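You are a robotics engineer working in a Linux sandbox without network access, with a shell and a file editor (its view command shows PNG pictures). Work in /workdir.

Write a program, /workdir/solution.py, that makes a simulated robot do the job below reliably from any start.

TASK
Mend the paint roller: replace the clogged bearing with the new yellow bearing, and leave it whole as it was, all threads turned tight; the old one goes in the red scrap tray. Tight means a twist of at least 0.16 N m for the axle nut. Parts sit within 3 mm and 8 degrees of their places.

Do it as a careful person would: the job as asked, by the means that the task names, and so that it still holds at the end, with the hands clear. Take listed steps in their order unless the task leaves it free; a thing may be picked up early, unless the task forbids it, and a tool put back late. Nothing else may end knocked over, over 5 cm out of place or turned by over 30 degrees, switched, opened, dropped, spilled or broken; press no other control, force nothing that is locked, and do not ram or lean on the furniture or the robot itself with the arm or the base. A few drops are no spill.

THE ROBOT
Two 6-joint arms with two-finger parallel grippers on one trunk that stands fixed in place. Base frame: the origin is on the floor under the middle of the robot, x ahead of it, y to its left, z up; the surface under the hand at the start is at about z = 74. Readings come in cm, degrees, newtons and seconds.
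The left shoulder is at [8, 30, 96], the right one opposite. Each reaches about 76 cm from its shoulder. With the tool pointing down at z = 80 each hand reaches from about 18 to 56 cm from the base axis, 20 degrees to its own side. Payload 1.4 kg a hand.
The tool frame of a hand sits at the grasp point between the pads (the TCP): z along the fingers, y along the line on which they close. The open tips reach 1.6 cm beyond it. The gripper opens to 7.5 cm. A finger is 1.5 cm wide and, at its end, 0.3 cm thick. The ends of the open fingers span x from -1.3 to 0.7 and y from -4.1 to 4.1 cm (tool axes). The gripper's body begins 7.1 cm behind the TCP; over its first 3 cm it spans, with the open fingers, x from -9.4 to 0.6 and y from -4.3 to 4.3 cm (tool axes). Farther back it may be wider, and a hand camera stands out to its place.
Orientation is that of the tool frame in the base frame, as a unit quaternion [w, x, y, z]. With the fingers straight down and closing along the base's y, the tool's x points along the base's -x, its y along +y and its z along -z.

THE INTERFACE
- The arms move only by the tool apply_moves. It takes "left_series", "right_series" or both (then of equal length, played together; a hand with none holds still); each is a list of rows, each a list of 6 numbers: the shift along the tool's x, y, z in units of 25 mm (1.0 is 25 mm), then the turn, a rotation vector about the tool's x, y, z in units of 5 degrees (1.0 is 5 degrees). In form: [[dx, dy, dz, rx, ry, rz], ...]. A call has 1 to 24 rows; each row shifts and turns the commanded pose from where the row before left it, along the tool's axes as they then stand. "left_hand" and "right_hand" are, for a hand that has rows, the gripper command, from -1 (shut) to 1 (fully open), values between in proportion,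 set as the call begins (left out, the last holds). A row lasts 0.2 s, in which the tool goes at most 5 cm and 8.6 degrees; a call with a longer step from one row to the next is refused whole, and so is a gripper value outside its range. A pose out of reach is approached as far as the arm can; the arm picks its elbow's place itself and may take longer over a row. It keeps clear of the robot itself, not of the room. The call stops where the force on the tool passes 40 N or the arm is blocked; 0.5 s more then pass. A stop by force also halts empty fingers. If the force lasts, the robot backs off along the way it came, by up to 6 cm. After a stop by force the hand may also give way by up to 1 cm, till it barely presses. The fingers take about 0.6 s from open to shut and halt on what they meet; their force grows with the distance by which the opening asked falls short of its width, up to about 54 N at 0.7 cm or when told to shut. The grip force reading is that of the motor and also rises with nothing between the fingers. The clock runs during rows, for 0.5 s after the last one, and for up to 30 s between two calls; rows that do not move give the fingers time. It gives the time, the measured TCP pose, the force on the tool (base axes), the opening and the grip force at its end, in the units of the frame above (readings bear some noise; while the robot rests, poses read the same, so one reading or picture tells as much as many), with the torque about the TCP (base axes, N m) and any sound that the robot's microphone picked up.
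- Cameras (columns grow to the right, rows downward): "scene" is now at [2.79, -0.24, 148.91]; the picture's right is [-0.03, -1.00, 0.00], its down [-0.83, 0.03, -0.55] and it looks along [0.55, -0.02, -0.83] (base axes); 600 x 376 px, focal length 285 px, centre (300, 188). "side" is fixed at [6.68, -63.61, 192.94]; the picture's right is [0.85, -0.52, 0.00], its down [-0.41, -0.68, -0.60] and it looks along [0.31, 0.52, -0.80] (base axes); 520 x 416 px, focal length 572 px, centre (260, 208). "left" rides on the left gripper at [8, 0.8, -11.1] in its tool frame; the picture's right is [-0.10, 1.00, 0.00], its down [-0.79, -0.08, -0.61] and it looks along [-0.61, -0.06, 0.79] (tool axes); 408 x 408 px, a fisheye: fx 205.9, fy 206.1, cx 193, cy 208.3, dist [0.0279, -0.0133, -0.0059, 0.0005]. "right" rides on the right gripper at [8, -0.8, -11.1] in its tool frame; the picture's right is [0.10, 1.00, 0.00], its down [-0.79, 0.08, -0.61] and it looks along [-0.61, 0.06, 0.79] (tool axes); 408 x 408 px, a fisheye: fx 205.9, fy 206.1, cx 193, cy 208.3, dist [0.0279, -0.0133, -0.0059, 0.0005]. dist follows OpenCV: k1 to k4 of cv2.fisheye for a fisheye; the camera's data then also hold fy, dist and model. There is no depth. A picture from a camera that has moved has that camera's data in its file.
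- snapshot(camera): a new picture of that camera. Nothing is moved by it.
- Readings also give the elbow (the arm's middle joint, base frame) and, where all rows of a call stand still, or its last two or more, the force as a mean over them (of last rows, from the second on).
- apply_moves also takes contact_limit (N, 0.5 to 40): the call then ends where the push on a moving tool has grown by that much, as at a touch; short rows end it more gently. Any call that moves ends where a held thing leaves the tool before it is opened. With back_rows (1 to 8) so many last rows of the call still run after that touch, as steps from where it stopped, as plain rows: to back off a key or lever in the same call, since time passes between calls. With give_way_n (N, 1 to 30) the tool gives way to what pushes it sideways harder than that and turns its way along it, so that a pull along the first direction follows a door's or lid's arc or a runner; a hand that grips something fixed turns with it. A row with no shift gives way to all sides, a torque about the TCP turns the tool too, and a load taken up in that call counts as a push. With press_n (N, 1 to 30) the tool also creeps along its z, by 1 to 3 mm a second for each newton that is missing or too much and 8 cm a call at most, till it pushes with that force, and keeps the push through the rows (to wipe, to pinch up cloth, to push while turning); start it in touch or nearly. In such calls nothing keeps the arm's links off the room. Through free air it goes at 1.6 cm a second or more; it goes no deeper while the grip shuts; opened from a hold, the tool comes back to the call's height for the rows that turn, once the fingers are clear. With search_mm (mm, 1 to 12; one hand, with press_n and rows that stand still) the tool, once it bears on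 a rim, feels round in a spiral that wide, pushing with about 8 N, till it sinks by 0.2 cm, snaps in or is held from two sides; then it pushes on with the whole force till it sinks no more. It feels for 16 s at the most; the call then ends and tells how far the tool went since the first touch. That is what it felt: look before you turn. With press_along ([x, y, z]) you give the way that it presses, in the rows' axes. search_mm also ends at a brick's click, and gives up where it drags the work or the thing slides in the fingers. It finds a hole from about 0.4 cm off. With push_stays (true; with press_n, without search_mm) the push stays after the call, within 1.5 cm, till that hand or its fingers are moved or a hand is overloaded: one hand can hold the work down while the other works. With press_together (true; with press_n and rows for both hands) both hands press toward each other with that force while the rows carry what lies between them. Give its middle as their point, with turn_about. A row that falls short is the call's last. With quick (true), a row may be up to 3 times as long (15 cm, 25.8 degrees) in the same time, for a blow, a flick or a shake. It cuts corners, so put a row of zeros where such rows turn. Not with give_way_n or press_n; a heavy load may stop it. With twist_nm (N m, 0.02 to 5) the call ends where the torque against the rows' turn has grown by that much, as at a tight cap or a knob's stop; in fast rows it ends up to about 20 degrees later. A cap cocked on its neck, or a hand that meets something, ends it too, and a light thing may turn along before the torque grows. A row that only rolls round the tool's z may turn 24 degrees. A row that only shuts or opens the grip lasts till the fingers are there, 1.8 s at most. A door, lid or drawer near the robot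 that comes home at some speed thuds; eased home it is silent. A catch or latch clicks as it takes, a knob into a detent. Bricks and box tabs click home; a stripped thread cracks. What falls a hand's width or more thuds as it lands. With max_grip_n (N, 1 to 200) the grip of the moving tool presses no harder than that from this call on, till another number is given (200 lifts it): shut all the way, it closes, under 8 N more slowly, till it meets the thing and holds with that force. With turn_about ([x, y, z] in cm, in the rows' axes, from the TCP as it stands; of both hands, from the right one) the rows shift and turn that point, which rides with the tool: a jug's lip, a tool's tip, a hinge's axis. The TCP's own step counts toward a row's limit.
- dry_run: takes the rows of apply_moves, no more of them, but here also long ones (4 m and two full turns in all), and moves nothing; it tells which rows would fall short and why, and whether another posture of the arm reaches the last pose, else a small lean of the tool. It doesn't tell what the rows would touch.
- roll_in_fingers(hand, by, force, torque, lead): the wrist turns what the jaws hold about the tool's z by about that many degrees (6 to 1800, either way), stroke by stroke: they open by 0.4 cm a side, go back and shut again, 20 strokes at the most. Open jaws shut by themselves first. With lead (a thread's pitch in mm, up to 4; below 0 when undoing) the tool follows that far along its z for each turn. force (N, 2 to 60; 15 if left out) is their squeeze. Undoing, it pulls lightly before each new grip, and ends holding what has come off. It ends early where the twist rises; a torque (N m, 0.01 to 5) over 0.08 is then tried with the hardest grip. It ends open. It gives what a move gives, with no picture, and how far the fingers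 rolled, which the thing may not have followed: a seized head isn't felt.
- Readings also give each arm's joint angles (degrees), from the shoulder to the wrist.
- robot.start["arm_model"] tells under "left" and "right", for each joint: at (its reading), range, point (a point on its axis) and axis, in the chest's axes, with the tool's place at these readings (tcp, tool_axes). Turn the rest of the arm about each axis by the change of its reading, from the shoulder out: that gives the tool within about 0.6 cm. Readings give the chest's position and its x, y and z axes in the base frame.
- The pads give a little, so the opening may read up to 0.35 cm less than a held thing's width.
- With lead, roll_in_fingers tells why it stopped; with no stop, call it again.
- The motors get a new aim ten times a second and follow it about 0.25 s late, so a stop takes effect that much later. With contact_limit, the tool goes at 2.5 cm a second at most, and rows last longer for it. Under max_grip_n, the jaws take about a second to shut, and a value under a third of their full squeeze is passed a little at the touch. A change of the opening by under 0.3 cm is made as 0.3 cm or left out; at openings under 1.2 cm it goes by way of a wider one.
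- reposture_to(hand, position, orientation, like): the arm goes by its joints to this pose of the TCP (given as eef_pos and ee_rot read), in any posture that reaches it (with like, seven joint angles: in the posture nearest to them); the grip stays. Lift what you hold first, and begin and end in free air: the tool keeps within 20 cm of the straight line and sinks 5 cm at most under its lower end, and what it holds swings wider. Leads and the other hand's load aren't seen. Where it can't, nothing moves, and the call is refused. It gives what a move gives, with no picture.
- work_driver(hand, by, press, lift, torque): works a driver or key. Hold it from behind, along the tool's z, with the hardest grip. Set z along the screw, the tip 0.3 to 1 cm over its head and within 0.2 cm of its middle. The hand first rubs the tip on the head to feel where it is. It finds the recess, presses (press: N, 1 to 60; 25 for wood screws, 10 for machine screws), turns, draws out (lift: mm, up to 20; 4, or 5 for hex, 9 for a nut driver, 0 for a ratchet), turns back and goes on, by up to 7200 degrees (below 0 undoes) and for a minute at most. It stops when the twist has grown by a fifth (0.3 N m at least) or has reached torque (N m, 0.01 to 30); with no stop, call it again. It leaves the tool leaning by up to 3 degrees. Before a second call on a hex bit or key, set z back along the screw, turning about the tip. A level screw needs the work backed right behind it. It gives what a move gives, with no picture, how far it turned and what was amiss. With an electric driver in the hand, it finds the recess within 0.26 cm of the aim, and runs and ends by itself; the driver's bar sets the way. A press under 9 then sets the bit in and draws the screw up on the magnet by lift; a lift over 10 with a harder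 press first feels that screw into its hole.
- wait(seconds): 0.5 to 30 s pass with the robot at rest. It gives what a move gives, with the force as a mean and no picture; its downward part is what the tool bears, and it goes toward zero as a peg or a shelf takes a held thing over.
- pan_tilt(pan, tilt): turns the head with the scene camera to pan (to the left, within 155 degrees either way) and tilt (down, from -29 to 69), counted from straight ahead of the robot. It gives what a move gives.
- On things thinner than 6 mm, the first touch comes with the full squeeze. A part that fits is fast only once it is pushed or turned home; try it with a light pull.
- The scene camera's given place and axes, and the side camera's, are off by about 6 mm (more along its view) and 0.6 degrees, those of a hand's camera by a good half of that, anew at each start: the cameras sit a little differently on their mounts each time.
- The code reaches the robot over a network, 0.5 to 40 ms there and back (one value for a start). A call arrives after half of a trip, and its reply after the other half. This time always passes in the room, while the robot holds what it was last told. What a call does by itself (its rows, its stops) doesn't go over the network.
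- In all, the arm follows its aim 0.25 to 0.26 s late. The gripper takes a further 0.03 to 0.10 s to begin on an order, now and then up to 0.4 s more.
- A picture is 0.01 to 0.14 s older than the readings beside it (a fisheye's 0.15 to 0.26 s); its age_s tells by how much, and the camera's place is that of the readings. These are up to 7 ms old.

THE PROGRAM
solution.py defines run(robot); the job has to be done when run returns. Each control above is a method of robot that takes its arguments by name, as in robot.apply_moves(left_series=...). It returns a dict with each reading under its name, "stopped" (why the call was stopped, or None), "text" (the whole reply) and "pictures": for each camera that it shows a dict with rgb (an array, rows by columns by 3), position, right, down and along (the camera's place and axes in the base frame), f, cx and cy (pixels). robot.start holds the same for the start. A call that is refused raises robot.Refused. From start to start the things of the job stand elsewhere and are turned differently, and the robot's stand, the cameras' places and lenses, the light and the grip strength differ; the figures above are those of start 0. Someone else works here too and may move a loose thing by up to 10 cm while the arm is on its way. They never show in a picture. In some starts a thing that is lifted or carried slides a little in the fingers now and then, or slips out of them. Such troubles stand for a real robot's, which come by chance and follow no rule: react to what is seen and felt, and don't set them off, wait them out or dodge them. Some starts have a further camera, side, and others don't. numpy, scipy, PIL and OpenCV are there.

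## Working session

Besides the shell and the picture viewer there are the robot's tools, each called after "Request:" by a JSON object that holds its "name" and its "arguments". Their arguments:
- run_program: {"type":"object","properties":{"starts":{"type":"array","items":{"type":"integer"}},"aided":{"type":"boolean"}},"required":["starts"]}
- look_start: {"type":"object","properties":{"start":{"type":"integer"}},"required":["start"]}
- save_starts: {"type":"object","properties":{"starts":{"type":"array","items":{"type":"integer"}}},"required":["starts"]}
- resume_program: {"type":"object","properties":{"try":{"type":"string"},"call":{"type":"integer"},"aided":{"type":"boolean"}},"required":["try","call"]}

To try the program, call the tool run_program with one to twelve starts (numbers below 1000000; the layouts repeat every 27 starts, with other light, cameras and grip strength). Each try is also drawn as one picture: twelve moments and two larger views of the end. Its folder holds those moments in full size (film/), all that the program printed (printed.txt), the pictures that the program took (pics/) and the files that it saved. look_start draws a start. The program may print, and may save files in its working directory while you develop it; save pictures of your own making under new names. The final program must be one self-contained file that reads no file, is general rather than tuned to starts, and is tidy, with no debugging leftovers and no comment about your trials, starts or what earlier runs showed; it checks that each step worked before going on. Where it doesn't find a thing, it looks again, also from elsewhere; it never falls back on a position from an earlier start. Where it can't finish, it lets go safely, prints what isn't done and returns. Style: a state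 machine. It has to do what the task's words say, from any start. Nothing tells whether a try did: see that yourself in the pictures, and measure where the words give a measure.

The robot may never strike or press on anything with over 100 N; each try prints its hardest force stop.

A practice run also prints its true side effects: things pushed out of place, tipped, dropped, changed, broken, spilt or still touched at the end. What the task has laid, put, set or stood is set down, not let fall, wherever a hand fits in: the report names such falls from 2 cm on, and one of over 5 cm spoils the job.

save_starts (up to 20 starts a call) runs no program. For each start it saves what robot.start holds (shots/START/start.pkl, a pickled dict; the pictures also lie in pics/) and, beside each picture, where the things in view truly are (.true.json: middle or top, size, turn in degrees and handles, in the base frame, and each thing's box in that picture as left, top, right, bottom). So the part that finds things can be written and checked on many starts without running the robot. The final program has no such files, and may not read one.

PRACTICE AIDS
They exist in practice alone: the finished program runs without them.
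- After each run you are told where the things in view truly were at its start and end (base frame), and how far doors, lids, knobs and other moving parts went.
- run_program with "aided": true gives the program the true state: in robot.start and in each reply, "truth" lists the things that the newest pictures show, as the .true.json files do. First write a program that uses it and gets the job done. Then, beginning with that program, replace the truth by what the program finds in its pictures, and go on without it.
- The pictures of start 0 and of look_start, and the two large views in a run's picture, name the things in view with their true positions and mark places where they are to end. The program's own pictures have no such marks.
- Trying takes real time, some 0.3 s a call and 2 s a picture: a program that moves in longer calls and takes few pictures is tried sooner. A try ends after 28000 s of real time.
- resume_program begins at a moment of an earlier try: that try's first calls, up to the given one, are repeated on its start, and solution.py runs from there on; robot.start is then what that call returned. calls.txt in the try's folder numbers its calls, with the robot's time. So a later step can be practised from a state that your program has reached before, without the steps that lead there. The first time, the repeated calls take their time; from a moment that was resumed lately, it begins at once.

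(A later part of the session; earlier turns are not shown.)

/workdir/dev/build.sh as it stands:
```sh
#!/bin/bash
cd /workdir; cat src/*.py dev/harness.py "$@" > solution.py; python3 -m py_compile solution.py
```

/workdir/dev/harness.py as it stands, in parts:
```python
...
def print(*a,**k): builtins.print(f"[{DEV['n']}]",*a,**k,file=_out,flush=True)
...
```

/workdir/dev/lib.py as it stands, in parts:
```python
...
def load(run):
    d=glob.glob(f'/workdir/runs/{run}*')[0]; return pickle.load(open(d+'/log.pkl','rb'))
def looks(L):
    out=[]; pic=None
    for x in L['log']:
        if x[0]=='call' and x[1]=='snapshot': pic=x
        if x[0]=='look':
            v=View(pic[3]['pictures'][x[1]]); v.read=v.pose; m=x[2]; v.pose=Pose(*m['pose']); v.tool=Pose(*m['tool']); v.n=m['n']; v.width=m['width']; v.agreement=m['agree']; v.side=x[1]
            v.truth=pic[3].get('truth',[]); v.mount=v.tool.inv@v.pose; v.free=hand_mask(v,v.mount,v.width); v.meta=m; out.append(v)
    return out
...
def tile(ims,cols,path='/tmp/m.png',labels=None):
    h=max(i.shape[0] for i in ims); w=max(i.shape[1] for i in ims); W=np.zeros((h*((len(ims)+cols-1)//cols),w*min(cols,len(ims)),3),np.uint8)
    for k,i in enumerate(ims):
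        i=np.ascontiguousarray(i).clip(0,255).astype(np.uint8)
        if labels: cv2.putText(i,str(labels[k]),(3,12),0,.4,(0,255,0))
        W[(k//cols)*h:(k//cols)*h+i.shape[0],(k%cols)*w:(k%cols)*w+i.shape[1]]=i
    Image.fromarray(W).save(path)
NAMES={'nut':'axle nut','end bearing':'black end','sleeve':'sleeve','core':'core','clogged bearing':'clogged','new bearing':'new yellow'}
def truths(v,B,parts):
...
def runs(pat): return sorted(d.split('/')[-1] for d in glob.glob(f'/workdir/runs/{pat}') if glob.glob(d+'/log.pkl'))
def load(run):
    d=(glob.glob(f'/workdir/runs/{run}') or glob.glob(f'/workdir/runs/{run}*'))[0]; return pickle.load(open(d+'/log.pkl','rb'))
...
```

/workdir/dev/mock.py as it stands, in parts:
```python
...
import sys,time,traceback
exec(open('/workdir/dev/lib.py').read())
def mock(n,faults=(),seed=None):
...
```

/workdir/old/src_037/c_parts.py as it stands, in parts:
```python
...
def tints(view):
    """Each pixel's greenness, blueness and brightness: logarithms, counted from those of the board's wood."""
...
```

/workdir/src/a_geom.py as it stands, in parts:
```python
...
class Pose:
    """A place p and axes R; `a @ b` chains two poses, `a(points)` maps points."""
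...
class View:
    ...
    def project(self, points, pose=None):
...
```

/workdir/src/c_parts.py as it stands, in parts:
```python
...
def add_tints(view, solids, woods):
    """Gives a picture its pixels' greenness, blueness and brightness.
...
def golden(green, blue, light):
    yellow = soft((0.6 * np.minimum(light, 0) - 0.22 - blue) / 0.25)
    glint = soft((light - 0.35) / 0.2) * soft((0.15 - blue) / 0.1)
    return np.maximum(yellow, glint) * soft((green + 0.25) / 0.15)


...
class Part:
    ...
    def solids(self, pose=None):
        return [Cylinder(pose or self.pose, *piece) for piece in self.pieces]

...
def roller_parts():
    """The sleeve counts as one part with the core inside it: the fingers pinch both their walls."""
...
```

```bash
cd /workdir; cat > /tmp/t10.py <<'E'
exec(open('/workdir/dev/lib.py').read())
import re
rows={}
for run in runs('044*')+runs('043*'):
    for l in open(f'/workdir/runs/{run}/out.txt'):
        m=re.match(r'\[(\d+)\] +fit ([a-z ]+) \[(.*?)\].*agree ([\d.]+) col ([\d.]+).*err \[(.*?)\]',l)
        if m:
            e=np.array(m[6].split(),float)
            if np.linalg.norm(e)<.6 and (run[:3]=='044' or m[2]!='end bearing'): rows.setdefault(m[2],[]).append((float(m[5]),float(m[4]),run,int(m[1])))
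for k,r in rows.items():
    r.sort(); a=sorted(r,key=lambda x:x[1]); print(k,len(r),'col',np.percentile([x[0] for x in r],[0,1,5,50]),[x[2][2:].replace('start','')+':%d'%x[3] for x in r[:5]],'agree',np.percentile([x[1] for x in r],[0,1,5,50]),[x[2][2:].replace('start','')+':%d'%x[3] for x in a[:3]])
L=load('044_start310'); ims=[]; woods=[]
for v in looks(L):
    add_tints(v,[s for p in roller_parts() if p.name in v.meta['parts'] for s in p.solids(Pose(*v.meta['parts'][p.name]))],woods)
    if v.n in(917,927):
        c=np.round(v.project([0,0,15])).astype(int); sl=np.s_[c[1]-45:c[1]+45,c[0]-45:c[0]+45]
        ims+=[cv2.resize(v.rgb[sl],None,fx=4,fy=4),cv2.resize(np.dstack([golden(*v.tints)[sl]*255]*3),None,fx=4,fy=4)]
        print(v.tints[:,c[1]-14:c[1]+15:7,c[0]-10].T)
tile(ims,4)
E
python3 /tmp/t10.py | cut -c1-260
```

```text
new bearing 334 col [0.48 0.78 0.92 1.  ] ['4_53:338', '4_53:341', '4_53:330', '4_310:382', '4_310:413'] agree [0.63 0.74 0.83 0.97] ['4_53:330', '4_53:338', '4_318:507']
nut 1040 col [0.23 0.6  0.77 0.94] ['4_310:917', '4_310:917', '4_310:919', '3_203:542', '3_203:546'] agree [0.62 0.75 0.81 0.95] ['3_241:488', '3_241:551', '3_241:530']
end bearing 410 col [0.55 0.66 0.78 0.99] ['4_310:83', '4_310:167', '4_310:917', '4_310:210', '4_310:122'] agree [0.51 0.63 0.67 0.9 ] ['4_245:530', '4_310:630', '4_318:255']
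sleeve 600 col [0.85 0.88 0.91 0.97] ['4_318:876', '3_241:450', '4_300:449', '3_241:506', '3_241:485'] agree [0.76 0.81 0.84 0.92] ['3_201:834', '3_201:510', '4_310:572']
clogged bearing 375 col [0.42 0.49 0.6  0.85] ['4_322:793', '3_221:700', '4_53:763', '4_300:845', '4_322:786'] agree [0.41 0.49 0.56 0.75] ['4_304:811', '4_313:891', '4_308:768']
[[ 0.02 -0.21 -1.28]
 [ 0.04 -0.13 -0.1 ]
 [ 0.11  0.2   0.35]
 [ 0.1   0.23  0.37]
 [ 0.14  0.28  0.35]]
[[ 0.18  0.39 -0.93]
 [ 0.06  0.09 -0.61]
 [ 0.07  0.09  0.29]
 [ 0.17  0.37  0.41]
 [ 0.2   0.43  0.44]]
```

View /tmp/m.png

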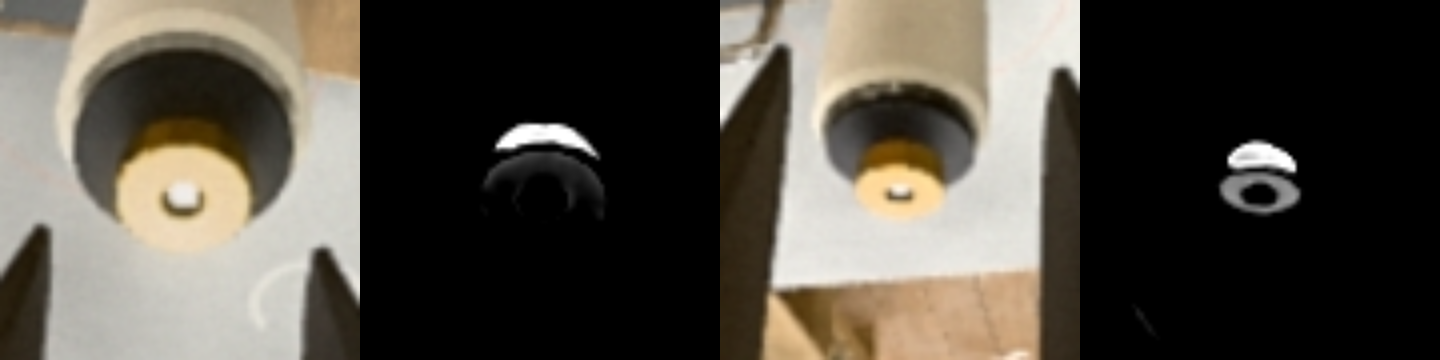

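```bash
cd /workdir && wc -l src/*.py && cat build.sh
```

```text
  291 src/a_geom.py
  141 src/b_board.py
  199 src/c_parts.py
  316 src/d_arm.py
  437 src/e_hand.py
  523 src/f_job.py
 1907 totalcat: build.sh: No such file or directory
```

```bash
cd /workdir && cat src/c_parts.py
```

```text
# ---------------------------------------------------------------- the roller's parts

AXLE_TOP, HUB_TOP = 15.25, 4.7
ABOVE_AXLE = AXLE_TOP + 1.5
TRAY, TRAY_HEIGHT, TRAY_FLOOR = (-5.0, 5.0, -5.0, 5.0), 2.2, 0.4
SEARCHED = (-20.0, 26.0, -69.0, 29.0)      # the board and the table round it
BARE_TABLE = (-5.0, 6.0, 11.0, 18.0)       # beside the board's near end
PAD = np.array([0.05, 0.0, 1.15])      # where the pads pinch a part, in the tool frame
WOOD = np.array([-0.18, -0.44, 4.85])      # about the board's tints
CORE = np.array([0.0, 0.17, 0.0])      # where the core lies in the sleeve while their walls are pinched together


def soft(x):
    return np.clip(0.5 + x, 0, 1)


def add_tints(view, solids, woods):
    """Gives a picture its pixels' greenness, blueness and brightness.

    They are logarithms, counted from those of the board's wood, which the list `woods` gathers for this camera.
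    """
    r, g, b = np.moveaxis(np.log(blur(view.rgb, 0.7) + 10), 2, 0)
    tints = np.stack([g - r, b - (r + g) / 2, (r + g + b) / 3], -1)
    spots = level_grid((-7, 24, -44, -6), 1.0).reshape(-1, 3)
    spots = spots[view.sees(spots, solids)]
    if len(spots) > 20:
        woods.append(np.median(view.look_up(tints, view.project(spots)), axis=0))
    view.tints = np.moveaxis(tints - np.median(woods or [WOOD], axis=0), 2, 0)


def golden(green, blue, light):
    yellow = soft((0.6 * np.minimum(light, 0) - 0.22 - blue) / 0.25)
    glint = soft((light - 0.35) / 0.2) * soft((0.15 - blue) / 0.1)
    return np.maximum(yellow, glint) * soft((green + 0.25) / 0.15)


def red(green, blue, light):
    return soft((-0.4 - green) / 0.2)


def black(green, blue, light):
    return soft((blue - 0.2) / 0.2) * soft((-0.3 - light) / 0.5)


def cream(green, blue, light):
    return soft((blue - 0.13) / 0.12) * soft((light + 0.35) / 0.4) * soft((0.46 - blue) / 0.14)


def grey(green, blue, light):
    return soft((blue - 0.13) / 0.12) * soft((light + 0.55) / 0.4)


class Part:
    """A stack of cylinders (radius, from, to) about a bore; its pose is that of the middle of its underside.

    seat: its height on the axle; pinch: the pads' height on it; width: the opening that is read on it;
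    lean: the hand's lean there; wall: for a tube that is pinched by its wall, how far that is from its middle.
    """

    def __init__(self, name, pieces, bore, colour, seat, pinch, width, lean, wall=0.0):
        self.name, self.pieces, self.bore, self.colour = name, pieces, bore, colour
        self.seat, self.pinch, self.width, self.lean, self.wall = seat, pinch, width, lean, wall
        self.radius, self.height = max(p[0] for p in pieces), max(p[2] for p in pieces)
        self.opening = width + (1.0 if wall else 2.1)
        self.slack = 0.12 if wall else 0.06            # how closely it has to be aimed
        self.pose = None
        self.flats = None              # where it has eight flats: a heading at which the fingers meet two of them
        self.tried = []                # the headings at which the fingers have gone for it since they last held it

    def solids(self, pose=None):
        return [Cylinder(pose or self.pose, *piece) for piece in self.pieces]

    def grip(self, lean=None):
        """Its pose in the tool frame when it is taken as planned."""
        lean = self.lean if lean is None else lean
        ahead = 0.012 * (lean - self.lean) if self.wall else 0.0       # keeps a slanting finger's middle in the bore
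        return Pose((ahead, self.wall, self.pinch) - tool_axes(0, lean) @ PAD, tool_axes(0, lean)).inv

    def edges(self, eye):
        """Its silhouette and the rim of its bore in its own frame: points, tangents and outward directions."""
        edges = []
        for radius, low, high in self.pieces:
            ring = circle(int(20 + 14 * radius))
            for z, up in ((low, -UP), (high, UP)):
                edges.append(np.hstack([radius * ring + z * UP, np.cross(UP, ring), ring + up]))
            if np.hypot(*eye[:2]) > radius:
                for side in (-1, 1):
                    angle = np.arctan2(eye[1], eye[0]) + side * np.arccos(radius / np.hypot(*eye[:2]))
                    out = np.array([np.cos(angle), np.sin(angle), 0])
                    line = line_points(radius * out + low * UP, radius * out + high * UP, int((high - low) / 0.3) + 1)
                    edges.append(np.hstack([line, np.tile(np.r_[UP, out], (len(line), 1))]))
        edges = np.vstack(edges)
        for solid in self.solids(Pose()):
            edges = edges[~solid.hides(edges[:, :3], eye, 9.0)]
        if not -0.5 < eye[2] < self.height + 0.5:
            ring = circle(int(10 + 14 * self.bore))
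            rim = self.bore * ring + (self.height if eye[2] > 0 else 0) * UP
            edges = np.vstack([edges, np.hstack([rim, np.cross(UP, ring), -ring])])
        return edges[:, :3], edges[:, 3:6], edges[:, 6:]

    def fit(self, view, guess, spread, solids, pivot=0.0):
        """Its pose in a picture, the share of its outline that agrees, and how well its colour does.

        The guess has that spread along its own axes, and about its x and y at the height `pivot`.
        """
        def pose_at(step):
            return guess @ Pose(step[:3] + pivot * UP, turn([step[3], step[4], 0])) @ Pose(-pivot * UP)

        def outline(step):
            pose = pose_at(step)
            points, tangents, outward = self.edges(pose.inv(view.pose.p))
            seen = view.sees(pose(points), solids)
            normals = view.normals(points, tangents, outward, pose.inv @ view.pose)[seen]
            return lambda s: view.project(pose_at(s)(points[seen])) + s[5] * normals, normals

        def fitted(inside):
            return fit_outline(view, outline, np.diag(np.r_[spread, 0.25] ** 2), inside, colours, 7, 3.0,
                               ((3, 1.2), (2, 0.6), (2, 0.4), (2, 0.4)))[::2]

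        likeness, colours = self.colour(*view.tints), blur(view.rgb, 0.6)
        step, agreement = fitted(likeness)
        if agreement < 0.7:
            step, agreement = max((step, agreement), fitted(None), key=lambda fit: fit[1])
        pixels_at, normals = outline(step)
        colour = view.look_up(likeness, pixels_at(step) - 2.5 * normals).mean() if len(normals) else 0.0
        return pose_at(step), agreement, colour

    def likely_places(self, view, solids):
        """Where a picture shows the part's colour in a patch of its size."""
        likeness, grid = self.colour(*view.tints), level_grid(SEARCHED, 0.5)
        grid[inset(BOARD, grid) < 0, 2] = TABLE_TOP
        maps = [level_map(view, likeness, grid + z * UP, solids) for z in np.linspace(0.5, self.height - 1, 4)]
        around = disc(self.radius + 2.5, 0.5) & ~disc(self.radius + 1.0, 0.5)
        level = np.mean(maps, axis=0)
        return peaks(mean_over(level, disc(self.radius, 0.5)) - mean_over(level, around), grid, 4, 0.25)


def disc(radius, spacing):
    return np.linalg.norm(level_grid((-7, 7, -7, 7), spacing), axis=-1) <= radius


def peaks(score, grid, count, least):
    """The places of a map's highest peaks."""
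    top = (score >= cv2.dilate(score, np.ones((9, 9), np.uint8))) & (score > least)
    return grid[top][np.argsort(-score[top])[:count]]


def level_map(view, image, grid, solids):
    """An image's values at the points of a grid; zero where they are hidden."""
    seen = view.sees(grid.reshape(-1, 3), solids).reshape(grid.shape[:2])
    return view.look_up(image, view.project(grid)) * seen


def find_tray(view, solids):
    """The scrap tray's pose in a picture, or None."""
    redness, grid = red(*view.tints), level_grid(SEARCHED, 0.5, TRAY_HEIGHT / 2)
    score = mean_over(level_map(view, redness, grid, solids), disc(TRAY[1], 0.5))
    for place in peaks(score, grid, 2, 0.5):
        def pose_at(step):
            return upright(*place[:2] + step[:2], 0, step[2])

        def outline(step):
            pose = pose_at(step)
            points, outward = slab_edges(TRAY, (0, TRAY_HEIGHT), 0.5, pose.inv(view.pose.p))
            seen = view.sees(pose(points), solids)
            normals = view.normals(points, np.cross(outward, UP), outward, pose.inv @ view.pose)[seen]
            return lambda s: view.project(pose_at(s)(points[seen])) + (s[3] - 0.7) * normals, normals

        step, _, agreement = fit_outline(view, outline, np.diag([1.0, 1.0, 400.0, 0.25]), redness, blur(view.rgb, 0.6), 7, 3.0)
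        if agreement > 0.45:
            return pose_at(step)


def circle(count):
    angles = np.arange(count) * 2 * np.pi / count
    return np.c_[np.cos(angles), np.sin(angles), np.zeros(count)]


def roller_parts():
    """The sleeve counts as one part with the core inside it: the fingers pinch both their walls."""
    bearing = ((2.3, 0, 0.5), (1.25, 0.5, 1.7))
    return (Part("clogged bearing", bearing, 0.45, grey, 3.0, 1.2, 2.4, -12),
            Part("new bearing", bearing, 0.45, golden, 3.0, 1.2, 2.4, -12),
            Part("sleeve", ((2.8, 0.3, 9.6), (2.5, 0, 9.9)), 1.92, cream, 3.5, 9.55, 1.3, 20, wall=2.1),
            Part("end bearing", ((1.25, 0, 0.6), (2.31, 0.6, 1.1)), 0.44, black, 12.9, 1.07, 4.42, 10),
            Part("nut", ((0.75, 0, 0.5), (1.31, 0.5, 1.5)), 0.4, golden, 14.0, 0.92, 2.55, 10))


def frame_solids(plate):
    """The roller's frame: axle, wire, handle and base plate."""
    along = plate @ Pose(HANDLE_HEIGHT * UP, turn([0, 90, 0]))
    return [Cylinder(plate, 0.38, 0, AXLE_TOP), Cylinder(plate @ Pose((5.5, 0, 0)), 0.6, 0, 9.8), Cylinder(along, 1.8, 7, 20)]


def tray_walls(tray):
    return [Box(tray @ upright(0, 0, 0, heading), (TRAY[1] - 0.3, TRAY[2], 0), (TRAY[1], TRAY[3], TRAY_HEIGHT))
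            for heading in (0, 90, 180, 270)]
```

```bash
cd /workdir && cat src/f_job.py
```

```text
# ---------------------------------------------------------------- the job

THREAD = 0.87                    # how far the nut rises till it is off
STROKE = 150.0                   # the wrist's turn, in degrees, between two grips of the nut
RISE = 0.15 * STROKE / 360       # the nut's way in a stroke
TIGHT, TIGHT_ENOUGH = 0.34, 0.28       # twists as they are read, with up to 0.1 N m of the wrist's own friction
CENTRED = 0.17                   # how far from the axle the sleeve may be seen
MOST_TROUBLES = 12


class Job:
    """The state machine: each state is a method that returns the next one."""

    def __init__(self, robot):
        self.link, self.bench = Link(robot), Bench()
        self.hands = [Hand(self.link, side, self.bench) for side in ("left", "right")]
        self.hand = None                   # the one that works on the roller
        self.threaded, self.tight, self.rounds = True, False, 0
        self.misplaced = None              # a part on the axle that has to be put on anew
        self.reserved = {}
        self.entry = None                  # where, from the plate's middle, parts have been found to go on the axle

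    def run(self):
        state, troubles = self.survey, 0
        while state:
            try:
                state = state()
            except (Trouble, np.linalg.LinAlgError) as trouble:
                print(f"Trouble: {trouble}.")
                troubles += 1
                state = self.recover if troubles <= MOST_TROUBLES else self.give_up

    def choose(self):
        """Picks the next step by what is on the axle."""
        bench = self.bench
        if bench.stack != bench.mended[:len(bench.stack)] or self.misplaced in bench.stack:
            return self.unscrew if bench.stack[-1] is bench.nut else self.take_off
        if bench.stack != bench.mended:
            return self.put_on
        if not self.tight:
            return self.screw_on
        return self.finish if bench.in_tray else self.scrap

    # -- finding things

    def survey(self):
        for hand in self.hands:
            hand.stand_by()
        for pan, tilt in ((0, 55), (-30, 58), (30, 58), (-60, 58), (60, 58), (0, 40)):
            self.link.call("pan_tilt", pan=pan, tilt=tilt)
            self.link.call("wait", seconds=0.5)
            view = self.link.view("scene")
            board = find_board(view, lambda pose: sum((hand.body(pose) for hand in self.hands), []))
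            if board:
                break
        else:
            raise Trouble("the work board is nowhere in sight")
        for hand in self.hands:
            hand.board = board
        view.pose = board.inv @ view.pose
        add_tints(view, [solid for hand in self.hands for solid in hand.body(board)], [])
        self.bench.tray = find_tray(view, [])
        self.hand = max(self.hands, key=lambda hand: hand.plan_grasp(self.bench.nut)[1])
        self.use(self.hand)
        return self.search

    def use(self, hand):
        """Gets the other hand out of the way, and this one ready."""
        for other in self.hands:
            if other is not hand:
                other.park()
        hand.state[hand.PLATE] = self.hand.state[hand.PLATE]
        if not hand.calibrated:
            hand.calibrate(np.zeros(3) if hand is self.hand else np.array([4.0, -44.0, 0.0]))
        return hand

    def lookouts(self):
        """Views of the board, one after another, from more and more places."""
        for roll in (0, 60, -60):
            for y in (-14, -28, 0, 14):
                yield self.hand, self.use(self.hand).overlook(np.array([4.0, y, 0.0]), roll)
        for hand in self.hands:
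            if hand is not self.hand:
                for y in (-28, -42):
                    yield hand, self.use(hand).overlook(np.array([4.0, y, 0.0]))

    def search(self):
        """Finds the parts whose places are not known."""
        lost = [part for part in self.bench.parts if part.pose is None]
        for hand, view in self.lookouts() if lost else ():
            for part in lost:
                part.pose = part.pose or hand.spot(part, view)
            if all(part.pose for part in lost):
                break
        for part in lost:
            if part.pose is None:
                raise Trouble(f"the {part.name} is nowhere in sight")
        return self.choose if self.reserved else self.reserve

    def seen_on_axle(self, part):
        """Looks from above, from up to three sides, whether a part is the top one on the axle."""
        hand, bench = self.use(self.hand), self.bench
        heights = [part.pose.p[2] if part.pose else part.seat + THREAD * (part is bench.nut)]
        for roll in (0, 50, -50):
            view, sights = hand.overlook(np.zeros(3), roll), []
            for height in (part.seat, HUB_TOP) if part is bench.sleeve else heights:
                part.pose = upright(*hand.plate.p[:2], height)
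                sights.append((hand.measure(part, view, 0.13), part.pose))
            agreement, part.pose = max(sights, key=lambda sight: sight[0])
            if agreement:
                if part is bench.sleeve and part.pose.p[2] > part.seat:
                    self.misplaced = part
                return True
        part.pose = None
        return False

    def inspect(self):
        """Checks what is known against fresh views: a part may have been moved, or have fallen on the axle."""
        bench, stack = self.bench, self.bench.stack
        self.use(self.hand).doubt_plate()
        self.hand.overlook(np.zeros(3))
        for part in stack:
            part.pose = upright(*self.hand.plate.p[:2], part.pose.p[2])
        for part in bench.parts:
            if part.pose is None and len(stack) < 4 and part.seat == bench.mended[len(stack)].seat and self.seen_on_axle(part):
                stack.append(part)
                self.threaded = part is bench.nut
        while stack and not self.seen_on_axle(stack[-1]):
            stack.pop()
            self.tight = False
        for y in (12.0, -14.0):
            loose = [part for part in bench.parts if part.pose and part not in stack and part.pose.p[1] * y > 0
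                     and not (part is bench.clogged and bench.in_tray)]
            view = loose and self.hand.overlook(np.array([4.0, y, 0.0]))
            for part in loose:
                if not self.hand.measure(part, view):
                    part.pose = None
        return self.search

    # -- when something has gone wrong

    def empty(self, hand):
        """Sets down what a hand holds, or notes that it is gone, and lifts the hand clear."""
        bench, part = self.bench, hand.held
        if part and hand.grips(part):
            if hand.from_axle(hand.pose @ hand.grip) < 2:
                self.lift_clear(hand)
            return self.put_aside(hand)
        if part:
            part.pose = hand.held = None
            bench.stack = [other for other in bench.stack if other is not part]
        if hand.opening == 0:
            hand.release(max(hand.width + 1.0, part.opening if part else 0))
        below = ABOVE_AXLE + 2 - hand.pose.p[2]
        if hand.calibrated and below > 0:
            with suppress(Trouble):
                hand.move(hand.pose.shifted((below if hand.from_axle(hand.pose) < 3.5 else 3) * UP), speed=0.8)

    def recover(self):
        if self.hand is None or not self.hand.calibrated:
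            return self.survey
        if self.threaded and self.hand.held is self.bench.nut:
            self.hand.held = None
        for hand in self.hands:
            self.empty(hand)
        return self.inspect

    def give_up(self):
        bench = self.bench
        for hand in self.hands if self.hand else ():
            for step in (self.empty, Hand.lower_and_open, Hand.park):
                with suppress(Trouble, np.linalg.LinAlgError):
                    step(hand)
        undone = [f"the {part.name} is not on the axle" for part in bench.mended if part not in bench.stack]
        undone += ["the nut is not tightened"] * (not self.tight) + ["the clogged bearing is not in the tray"] * (not bench.in_tray)
        print("Not done:", "; ".join(undone) or "the hands are not parked")

    # -- loose parts

    def room_at(self, spots, part):
        """The share that spots have of the room that a part needs; the hand needs much of it beside tall things."""
        bench = self.bench
        things = [(self.hand.plate((x, 0, 0)), 2.0, 4.0 if x and part.wall else 9.0) for x in range(0, 20, 3)]
        things += [(bench.tray.p, 8.0, 3.5)] if bench.tray else []
        for other in bench.parts:
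            place = self.reserved.get(other) if other in bench.stack else other.pose and other.pose.p
            if other is not part and place is not None:
                together = {part, other} in ({bench.sleeve, bench.new}, {bench.sleeve, bench.clogged})
                things.append((place, other.radius, 9.0 if together else 3.5))
        return np.min([(np.linalg.norm((spots - place)[:, :2], axis=1) - radius - part.radius) / gap
                       for place, radius, gap in things], axis=0)

    def spots_for(self, hand, part, grip, receiver, lean):
        """The places that a hand, and then a receiver with that lean, can reach; the best first.

        Pale parts stay on the board, as they are hard to see on the table.
        """
        spots = level_grid((BOARD[0] + 3, 15, -44, PLATE[2] - 3.9), 1.0).reshape(-1, 3)
        spots = spots[spots[:, 0] > BOARD[0] + 1 + part.pieces[0][0]]
        if part.colour in (golden, black):
            spots = np.vstack([spots, level_grid(BARE_TABLE, 1.0, TABLE_TOP).reshape(-1, 3)])
        spare = hand.span(grip) - hand.distance(spots)
        spots, spare = spots[spare > 0], spare[spare > 0]
        later = receiver.span(part.grip(lean)) - receiver.distance(spots)
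        if receiver is hand:
            cost = np.linalg.norm(spots, axis=1) / 80 + 1.0 * (later < 0)
        else:
            cost = np.maximum(hand.distance(spots), receiver.distance(spots)) / 80 + 0.25 * (later < 0)
        strain = np.clip(1 - np.minimum(spare, abs(later)) / 3, 0, 1)          # a stretched arm is less exact
        room = self.room_at(spots, part)
        return spots[np.argsort(cost + 0.25 * strain - np.minimum(room, 1.0) + 9 * (room < 0.25))]

    def receiver_of(self, part):
        """The hand that will pick a part up again, and its lean."""
        return (self.scrapper(), 30) if part is self.bench.clogged else (self.hand, part.lean)

    def reserve(self):
        """Shares out the room on the board among the parts that will come off."""
        for part in self.bench.stack * 4:
            for spot in self.spots_for(self.hand, part, part.grip(), *self.receiver_of(part))[:1]:
                self.reserved[part] = spot
        return self.choose

    def put_aside(self, hand, *receiver_and_lean):
        """Sets the held part down on the best place that the hand, and then its receiver, get well at."""
        part = hand.held
        receiver, lean = receiver_and_lean or self.receiver_of(part)
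        spots = self.spots_for(hand, part, hand.grip, receiver, lean)
        spots = spots[self.room_at(spots, part) > 0.15][:80]
        for least, for_receiver in ((0.4, True), (0.05, True), (0.05, False)):
            for spot in spots:
                if hand.plan_release(part, spot, hand.grip)[1] > least:
                    if not for_receiver or receiver.plan_release(part, spot, part.grip(lean))[1] > least:
                        return hand.set_down(spot)
        raise Trouble(f"there is no free place for the {part.name}")

    def fetch(self, part, hand, leans):
        """Picks up a loose part; if that hand does not get well at it, it is first moved nearer."""
        for enough in (0.3, 0.15, 0.0):
            lean, score = hand.best_lean(part, leans)
            farther = (30, 40) if part.wall else (10, 25, 40)
            options = [(*h.best_lean(part, (part.lean, *farther)), h) for h in (hand, *self.hands) if score < enough]
            other_lean, other_score, helper = max(options or [(lean, score, hand)], key=lambda option: min(option[1], 0.3))
            if score >= max(min(enough, other_score - 0.05), 0):
                return self.use(hand).pick_up(part, lean)
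            self.use(helper).pick_up(part, other_lean)
            self.put_aside(helper, hand, leans[-1])
        raise Trouble(f"the {part.name} cannot be brought within reach")

    # -- the nut

    def at_nut(self, angle, rise=0.0):
        """The tool's pose on the nut, at an angle from the middle of the wrist's range."""
        nut = self.bench.nut
        return upright(*nut.pose.p + rise * UP, self.hand.outward(nut.pose.p) + angle) @ nut.grip().inv

    def turn_wrist(self, to, rise=(0.0, 0.0), step=7.5, **options):
        """Turns the hand about the nut to an angle, in rows of `step` degrees, going from one height to another."""
        hand = self.hand
        now = wrapped(heading_of(hand.tool_at(hand.aim)) - hand.outward(self.bench.nut.pose.p))
        hand.move(*[self.at_nut(*row) for row in np.linspace((now, rise[0]), (to, rise[1]), int(abs(to - now) / step) + 2)],
                  speed=2.7, **options)

    def regrip_nut(self, angle, force=HARD_GRIP):
        hand, nut = self.hand, self.bench.nut
        hand.set_opening(nut.width + 1.3)
        self.turn_wrist(angle, (0.5, 0.5))
        hand.move(self.at_nut(angle, 0.1), speed=0.2, rest=0)
        hand.settle(self.at_nut(angle), 0.12, 0.1)
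        hand.shut(force)
        if not hand.grips(nut):
            raise Trouble("the fingers missed the nut")

    def measure_nut(self):
        """Corrects the nut's place by sight; returns its height over its seat, by its parallax against the end bearing."""
        hand, nut, below = self.hand, self.bench.nut, self.bench.end_bearing
        view, z = hand.look(), nut.pose.p[2]
        if hand.measure(below, view):
            pose, agreement, _ = nut.fit(view, upright(*below.pose.p[:2], z), (0.04, 0.04, 0.4, 0.3, 0.3), [])
            z = pose.p[2] if agreement > 0.6 else z
        nut.pose.p[2] = np.clip((nut.pose.p[2] + z) / 2, nut.seat, nut.seat + THREAD + 0.1)
        hand.measure(nut, view)
        return z - nut.seat

    def nut_is_free(self):
        """A light pull tells whether the nut has left its thread."""
        hand = self.hand
        tool, before = hand.tool_at(hand.aim), hand.pose.p[2]
        hand.move(tool.shifted(0.7 * UP), speed=0.4)
        free = hand.pose.p[2] - before > 0.3
        if not free:
            hand.move(tool)
        return free

    def unscrew(self):
        hand, nut = self.hand, self.bench.nut
        self.threaded, self.tight = True, False
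        hand.approach(nut)
        for count in range(36):
            self.regrip_nut(-STROKE / 2)
            self.turn_wrist(STROKE / 2, (0, RISE))
            nut.pose = nut.pose.shifted(RISE * UP)
            if nut.pose.p[2] > nut.seat + THREAD + 0.03 and count % 2 == 0:
                nut.pose.p[2] = nut.seat + THREAD + 0.04
                hand.hold(nut)
                if self.nut_is_free():
                    self.threaded = False
                    return self.set_aside
                hand.held = None
            if count % 4 == 3:
                self.measure_nut()
        raise Trouble("the nut does not come off")

    def screw_on(self):
        """Runs the nut down to its seat, stroke by stroke, in a light grip that slips before the twist gets high."""
        hand, nut = self.hand, self.bench.nut
        self.threaded, spare = True, 2
        if hand.held:
            hand.held, nut.pose = None, upright(*nut.pose.p[:2], nut.seat + THREAD - 0.1)
        else:
            hand.approach(nut)
            self.regrip_nut(STROKE / 2, LIGHT_GRIP)
        for count in range(26):
            watch = {"step": 5.0, "twist_nm": 0.25} if nut.pose.p[2] < nut.seat + 0.15 else {}
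            try:
                self.turn_wrist(-STROKE / 2, (-0.1, -0.1 - RISE), **watch)
            except Stopped:
                break
            spare -= nut.pose.p[2] < nut.seat + RISE
            nut.pose.p[2] = max(nut.pose.p[2] - RISE, nut.seat)
            if spare < 0 or (watch and hand.reading("ft_torque")[2] > 0.22):
                break
            if count % 2 == 0:
                self.measure_nut()
            self.regrip_nut(STROKE / 2, LIGHT_GRIP)
        return self.tighten

    def tighten(self):
        """Turns the nut by small steps till the twist is there, or till the fingers roll over its corners."""
        hand, nut, most = self.hand, self.bench.nut, 0.0
        hand.release(nut.width + 1.3)
        hand.move(hand.pose.shifted(0.6 * UP), speed=0.3)
        self.measure_nut()
        self.regrip_nut(20)
        for angle in np.arange(18.5, -20, -1.5):
            self.turn_wrist(angle)
            twist = hand.reading("ft_torque")[2]
            most = max(most, twist)
            if most > TIGHT or most > max(TIGHT_ENOUGH, twist + 0.1):
                break
        hand.let_go(nut, nut.pose)
        if most < TIGHT_ENOUGH:
            self.rounds += 1
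            if self.rounds % 5 == 0:
                raise Trouble("the nut does not get tight")
        elif self.measure_nut() > 0.4:
            self.misplaced = nut
            raise Trouble("the nut has jammed above its seat")
        else:
            self.tight = True
            return self.centre_sleeve
        return self.choose

    def centre_sleeve(self):
        """The sleeve has play round the core: where it is seen off the axle, a soft pinch moves it back."""
        hand, sleeve, nut = self.hand, self.bench.sleeve, self.bench.nut
        for _ in range(3):
            view = hand.look()
            if not (hand.measure(nut, view) and hand.measure(sleeve, view)):
                raise Trouble("the sleeve or the nut is not seen on the axle")
            x, y, _ = sleeve.pose.p - nut.pose.p
            if np.hypot(x, y) < CENTRED:
                break
            angle = (np.degrees(np.arctan2(y, x)) - hand.outward(nut.pose.p)) % 180 - 90
            hand.set_opening(7.5)
            self.turn_wrist(angle, (2.5, 2.5))
            hand.move(self.at_nut(angle, -3.5), speed=0.6)
            hand.settle(self.at_nut(angle, -3.6), 0.06, 0.3)
            hand.shut(SOFT_GRIP)
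            hand.release(7.5)
            hand.move(self.at_nut(angle, 2.5), speed=0.8)
        return self.choose

    # -- taking the roller apart

    def take_off(self):
        part = self.bench.stack[-1]
        self.hand.take(part, higher=0.2 if part is self.bench.end_bearing else 0.0)
        return self.set_aside

    def lift_clear(self, hand):
        """Lifts the held part along the axle till it is seen above it."""
        part, heading = hand.held, heading_of(hand.pose)
        if part.wall and (hand.pose @ hand.grip).p[2] < HUB_TOP:
            hand.carry(upright(*hand.plate.p[:2], HUB_TOP + 2, heading), 0.4)
            hand.held_pose()
        for _ in range(3):
            hand.carry(upright(*hand.plate.p[:2], ABOVE_AXLE, heading), 0.5)
            if hand.held_pose().p[2] > AXLE_TOP + 0.5:
                self.bench.stack = [other for other in self.bench.stack if other is not part]
                self.misplaced = None if part is self.misplaced else self.misplaced
                return
        raise Trouble(f"the {part.name} does not come off the axle")

    def set_aside(self):
        self.lift_clear(self.hand)
        self.put_aside(self.hand)
        return self.choose

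    # -- putting it together

    def slip_over(self, place, edge, heading):
        """Lowers the held part past an edge at that height; where it catches, it lifts and tries beside. Returns where."""
        hand = self.hand
        through = edge - (0.22 if hand.held is self.bench.nut else 0.4)
        for count in range(28):
            spot = place + 0.07 * np.sqrt(count) * np.array([np.cos(2.4 * count), np.sin(2.4 * count)])
            if hand.tap(upright(*spot, edge, heading), 1.0 if hand.held.wall else 0.8) < through:
                return spot
        raise Trouble(f"the {hand.held.name} does not go on")

    def put_on(self):
        """Fetches the next part and threads it on the axle; the sleeve also has to go over the bearing's hub."""
        hand, bench = self.hand, self.bench
        part = bench.mended[len(bench.stack)]
        self.fetch(part, hand, (part.lean,))
        heading, score = hand.plan_axle(part, hand.grip)
        if score < 0:
            raise Trouble(f"the {part.name} lies badly in the fingers")
        hand.travel(upright(*hand.plate.p[:2], ABOVE_AXLE, heading) @ hand.grip.inv)
        hand.held_pose()
        place = hand.plate.p[:2]
        if part is bench.sleeve:
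            place = upright(*place, 0, heading)(-CORE)[:2]
            hand.align(upright(*place, AXLE_TOP + 1.0, heading), 0.3, 2)
            hand.carry(upright(*place, HUB_TOP + 1.2, heading))
            hand.held_pose()
            self.slip_over(place, HUB_TOP, heading)
        else:
            if self.entry is None:
                self.entry = 0.1 * unit((hand.shoulder - hand.plate.p)[:2])
            self.entry = self.slip_over(place + self.entry, AXLE_TOP, heading) - place
        bench.stack.append(part)
        return self.screw_on if part is bench.nut else self.seat

    def seat(self):
        """Lowers the held part to its seat, lets go, and checks that it sits there.

        The core may stick on a hub, short of its seat; the end bearing, which the axle guides, then presses it home.
        """
        hand, bench, part = self.hand, self.bench, self.hand.held
        goal = upright(*hand.plate.p[:2], part.seat, heading_of(hand.pose))
        if part is bench.sleeve:
            goal = goal @ Pose(-CORE / 2)
        above, short = (0.9, 0.3) if part is bench.end_bearing else (0.4, 0.85)
        for _ in range(3):
            hand.carry(goal.shifted((above + 0.2) * UP), 0.4)
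            hand.align(goal.shifted(above * UP), 0.1, 2)
            hand.carry(goal.shifted(-0.35 * UP), 0.2)
            if part is bench.end_bearing and hand.held_pose().p[2] > part.seat + 0.2:
                hand.press(goal)
            if hand.held_pose().p[2] < part.seat + short:
                break
        else:
            self.misplaced = bench.sleeve if part is bench.end_bearing else None
            raise Trouble(f"the {part.name} does not get down to its seat")
        hand.let_go(part, goal)
        if not hand.measure(part, hand.look()):
            raise Trouble(f"the {part.name} is not seen on its seat")
        return self.choose

    # -- the scrap

    def scrapper(self):
        """The hand that is nearer to the tray."""
        tray = self.bench.tray.p if self.bench.tray else np.array([9.0, BOARD[2], 0.0])
        return min(self.hands, key=lambda hand: hand.distance(tray))

    def locate_tray(self, hand):
        bench = self.bench
        point = bench.tray.p if bench.tray else np.array([9.0, BOARD[2] + 8, 0.0])
        for roll, y in ((0, 0), (50, 0), (-50, 0), (0, 12)):
            tray = find_tray(hand.overlook(point + (0, y, 0), roll), hand.solids(bench.tray))
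            if tray:
                bench.tray = tray
                return
        raise Trouble("the scrap tray is nowhere in sight")

    def tray_is_there(self, hand):
        view, ring = hand.look(), self.bench.tray(4 * circle(30) + TRAY_FLOOR * UP)
        ring = ring[view.sees(ring, hand.solids(self.bench.tray))]
        return len(ring) > 0 and view.look_up(red(*view.tints), view.project(ring)).mean() > 0.75

    def lay_in_tray(self, hand):
        bench = self.bench
        self.fetch(bench.clogged, hand, (10, 25, 35))
        for _ in range(3):
            hand.bring_over(bench.tray(TRAY_FLOOR * UP))
            if self.tray_is_there(hand):
                break
            self.locate_tray(hand)
        hand.set_down(bench.tray(TRAY_FLOOR * UP), 0.15)

    def scrap(self):
        bench, hand = self.bench, self.scrapper()
        for _ in range(3):
            self.locate_tray(self.use(hand))
            bench.in_tray = inset(TRAY, bench.tray.inv(bench.clogged.pose.p)) > bench.clogged.radius
            if bench.in_tray:
                return self.choose
            self.lay_in_tray(hand)
        raise Trouble("the clogged bearing is not seen in the tray")

    def finish(self):
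        for hand in self.hands:
            hand.park()
        print("Done: the roller is whole with its new bearing, the nut is tight, and the clogged bearing is in the tray.")


def run(robot):
    Job(robot).run()
```

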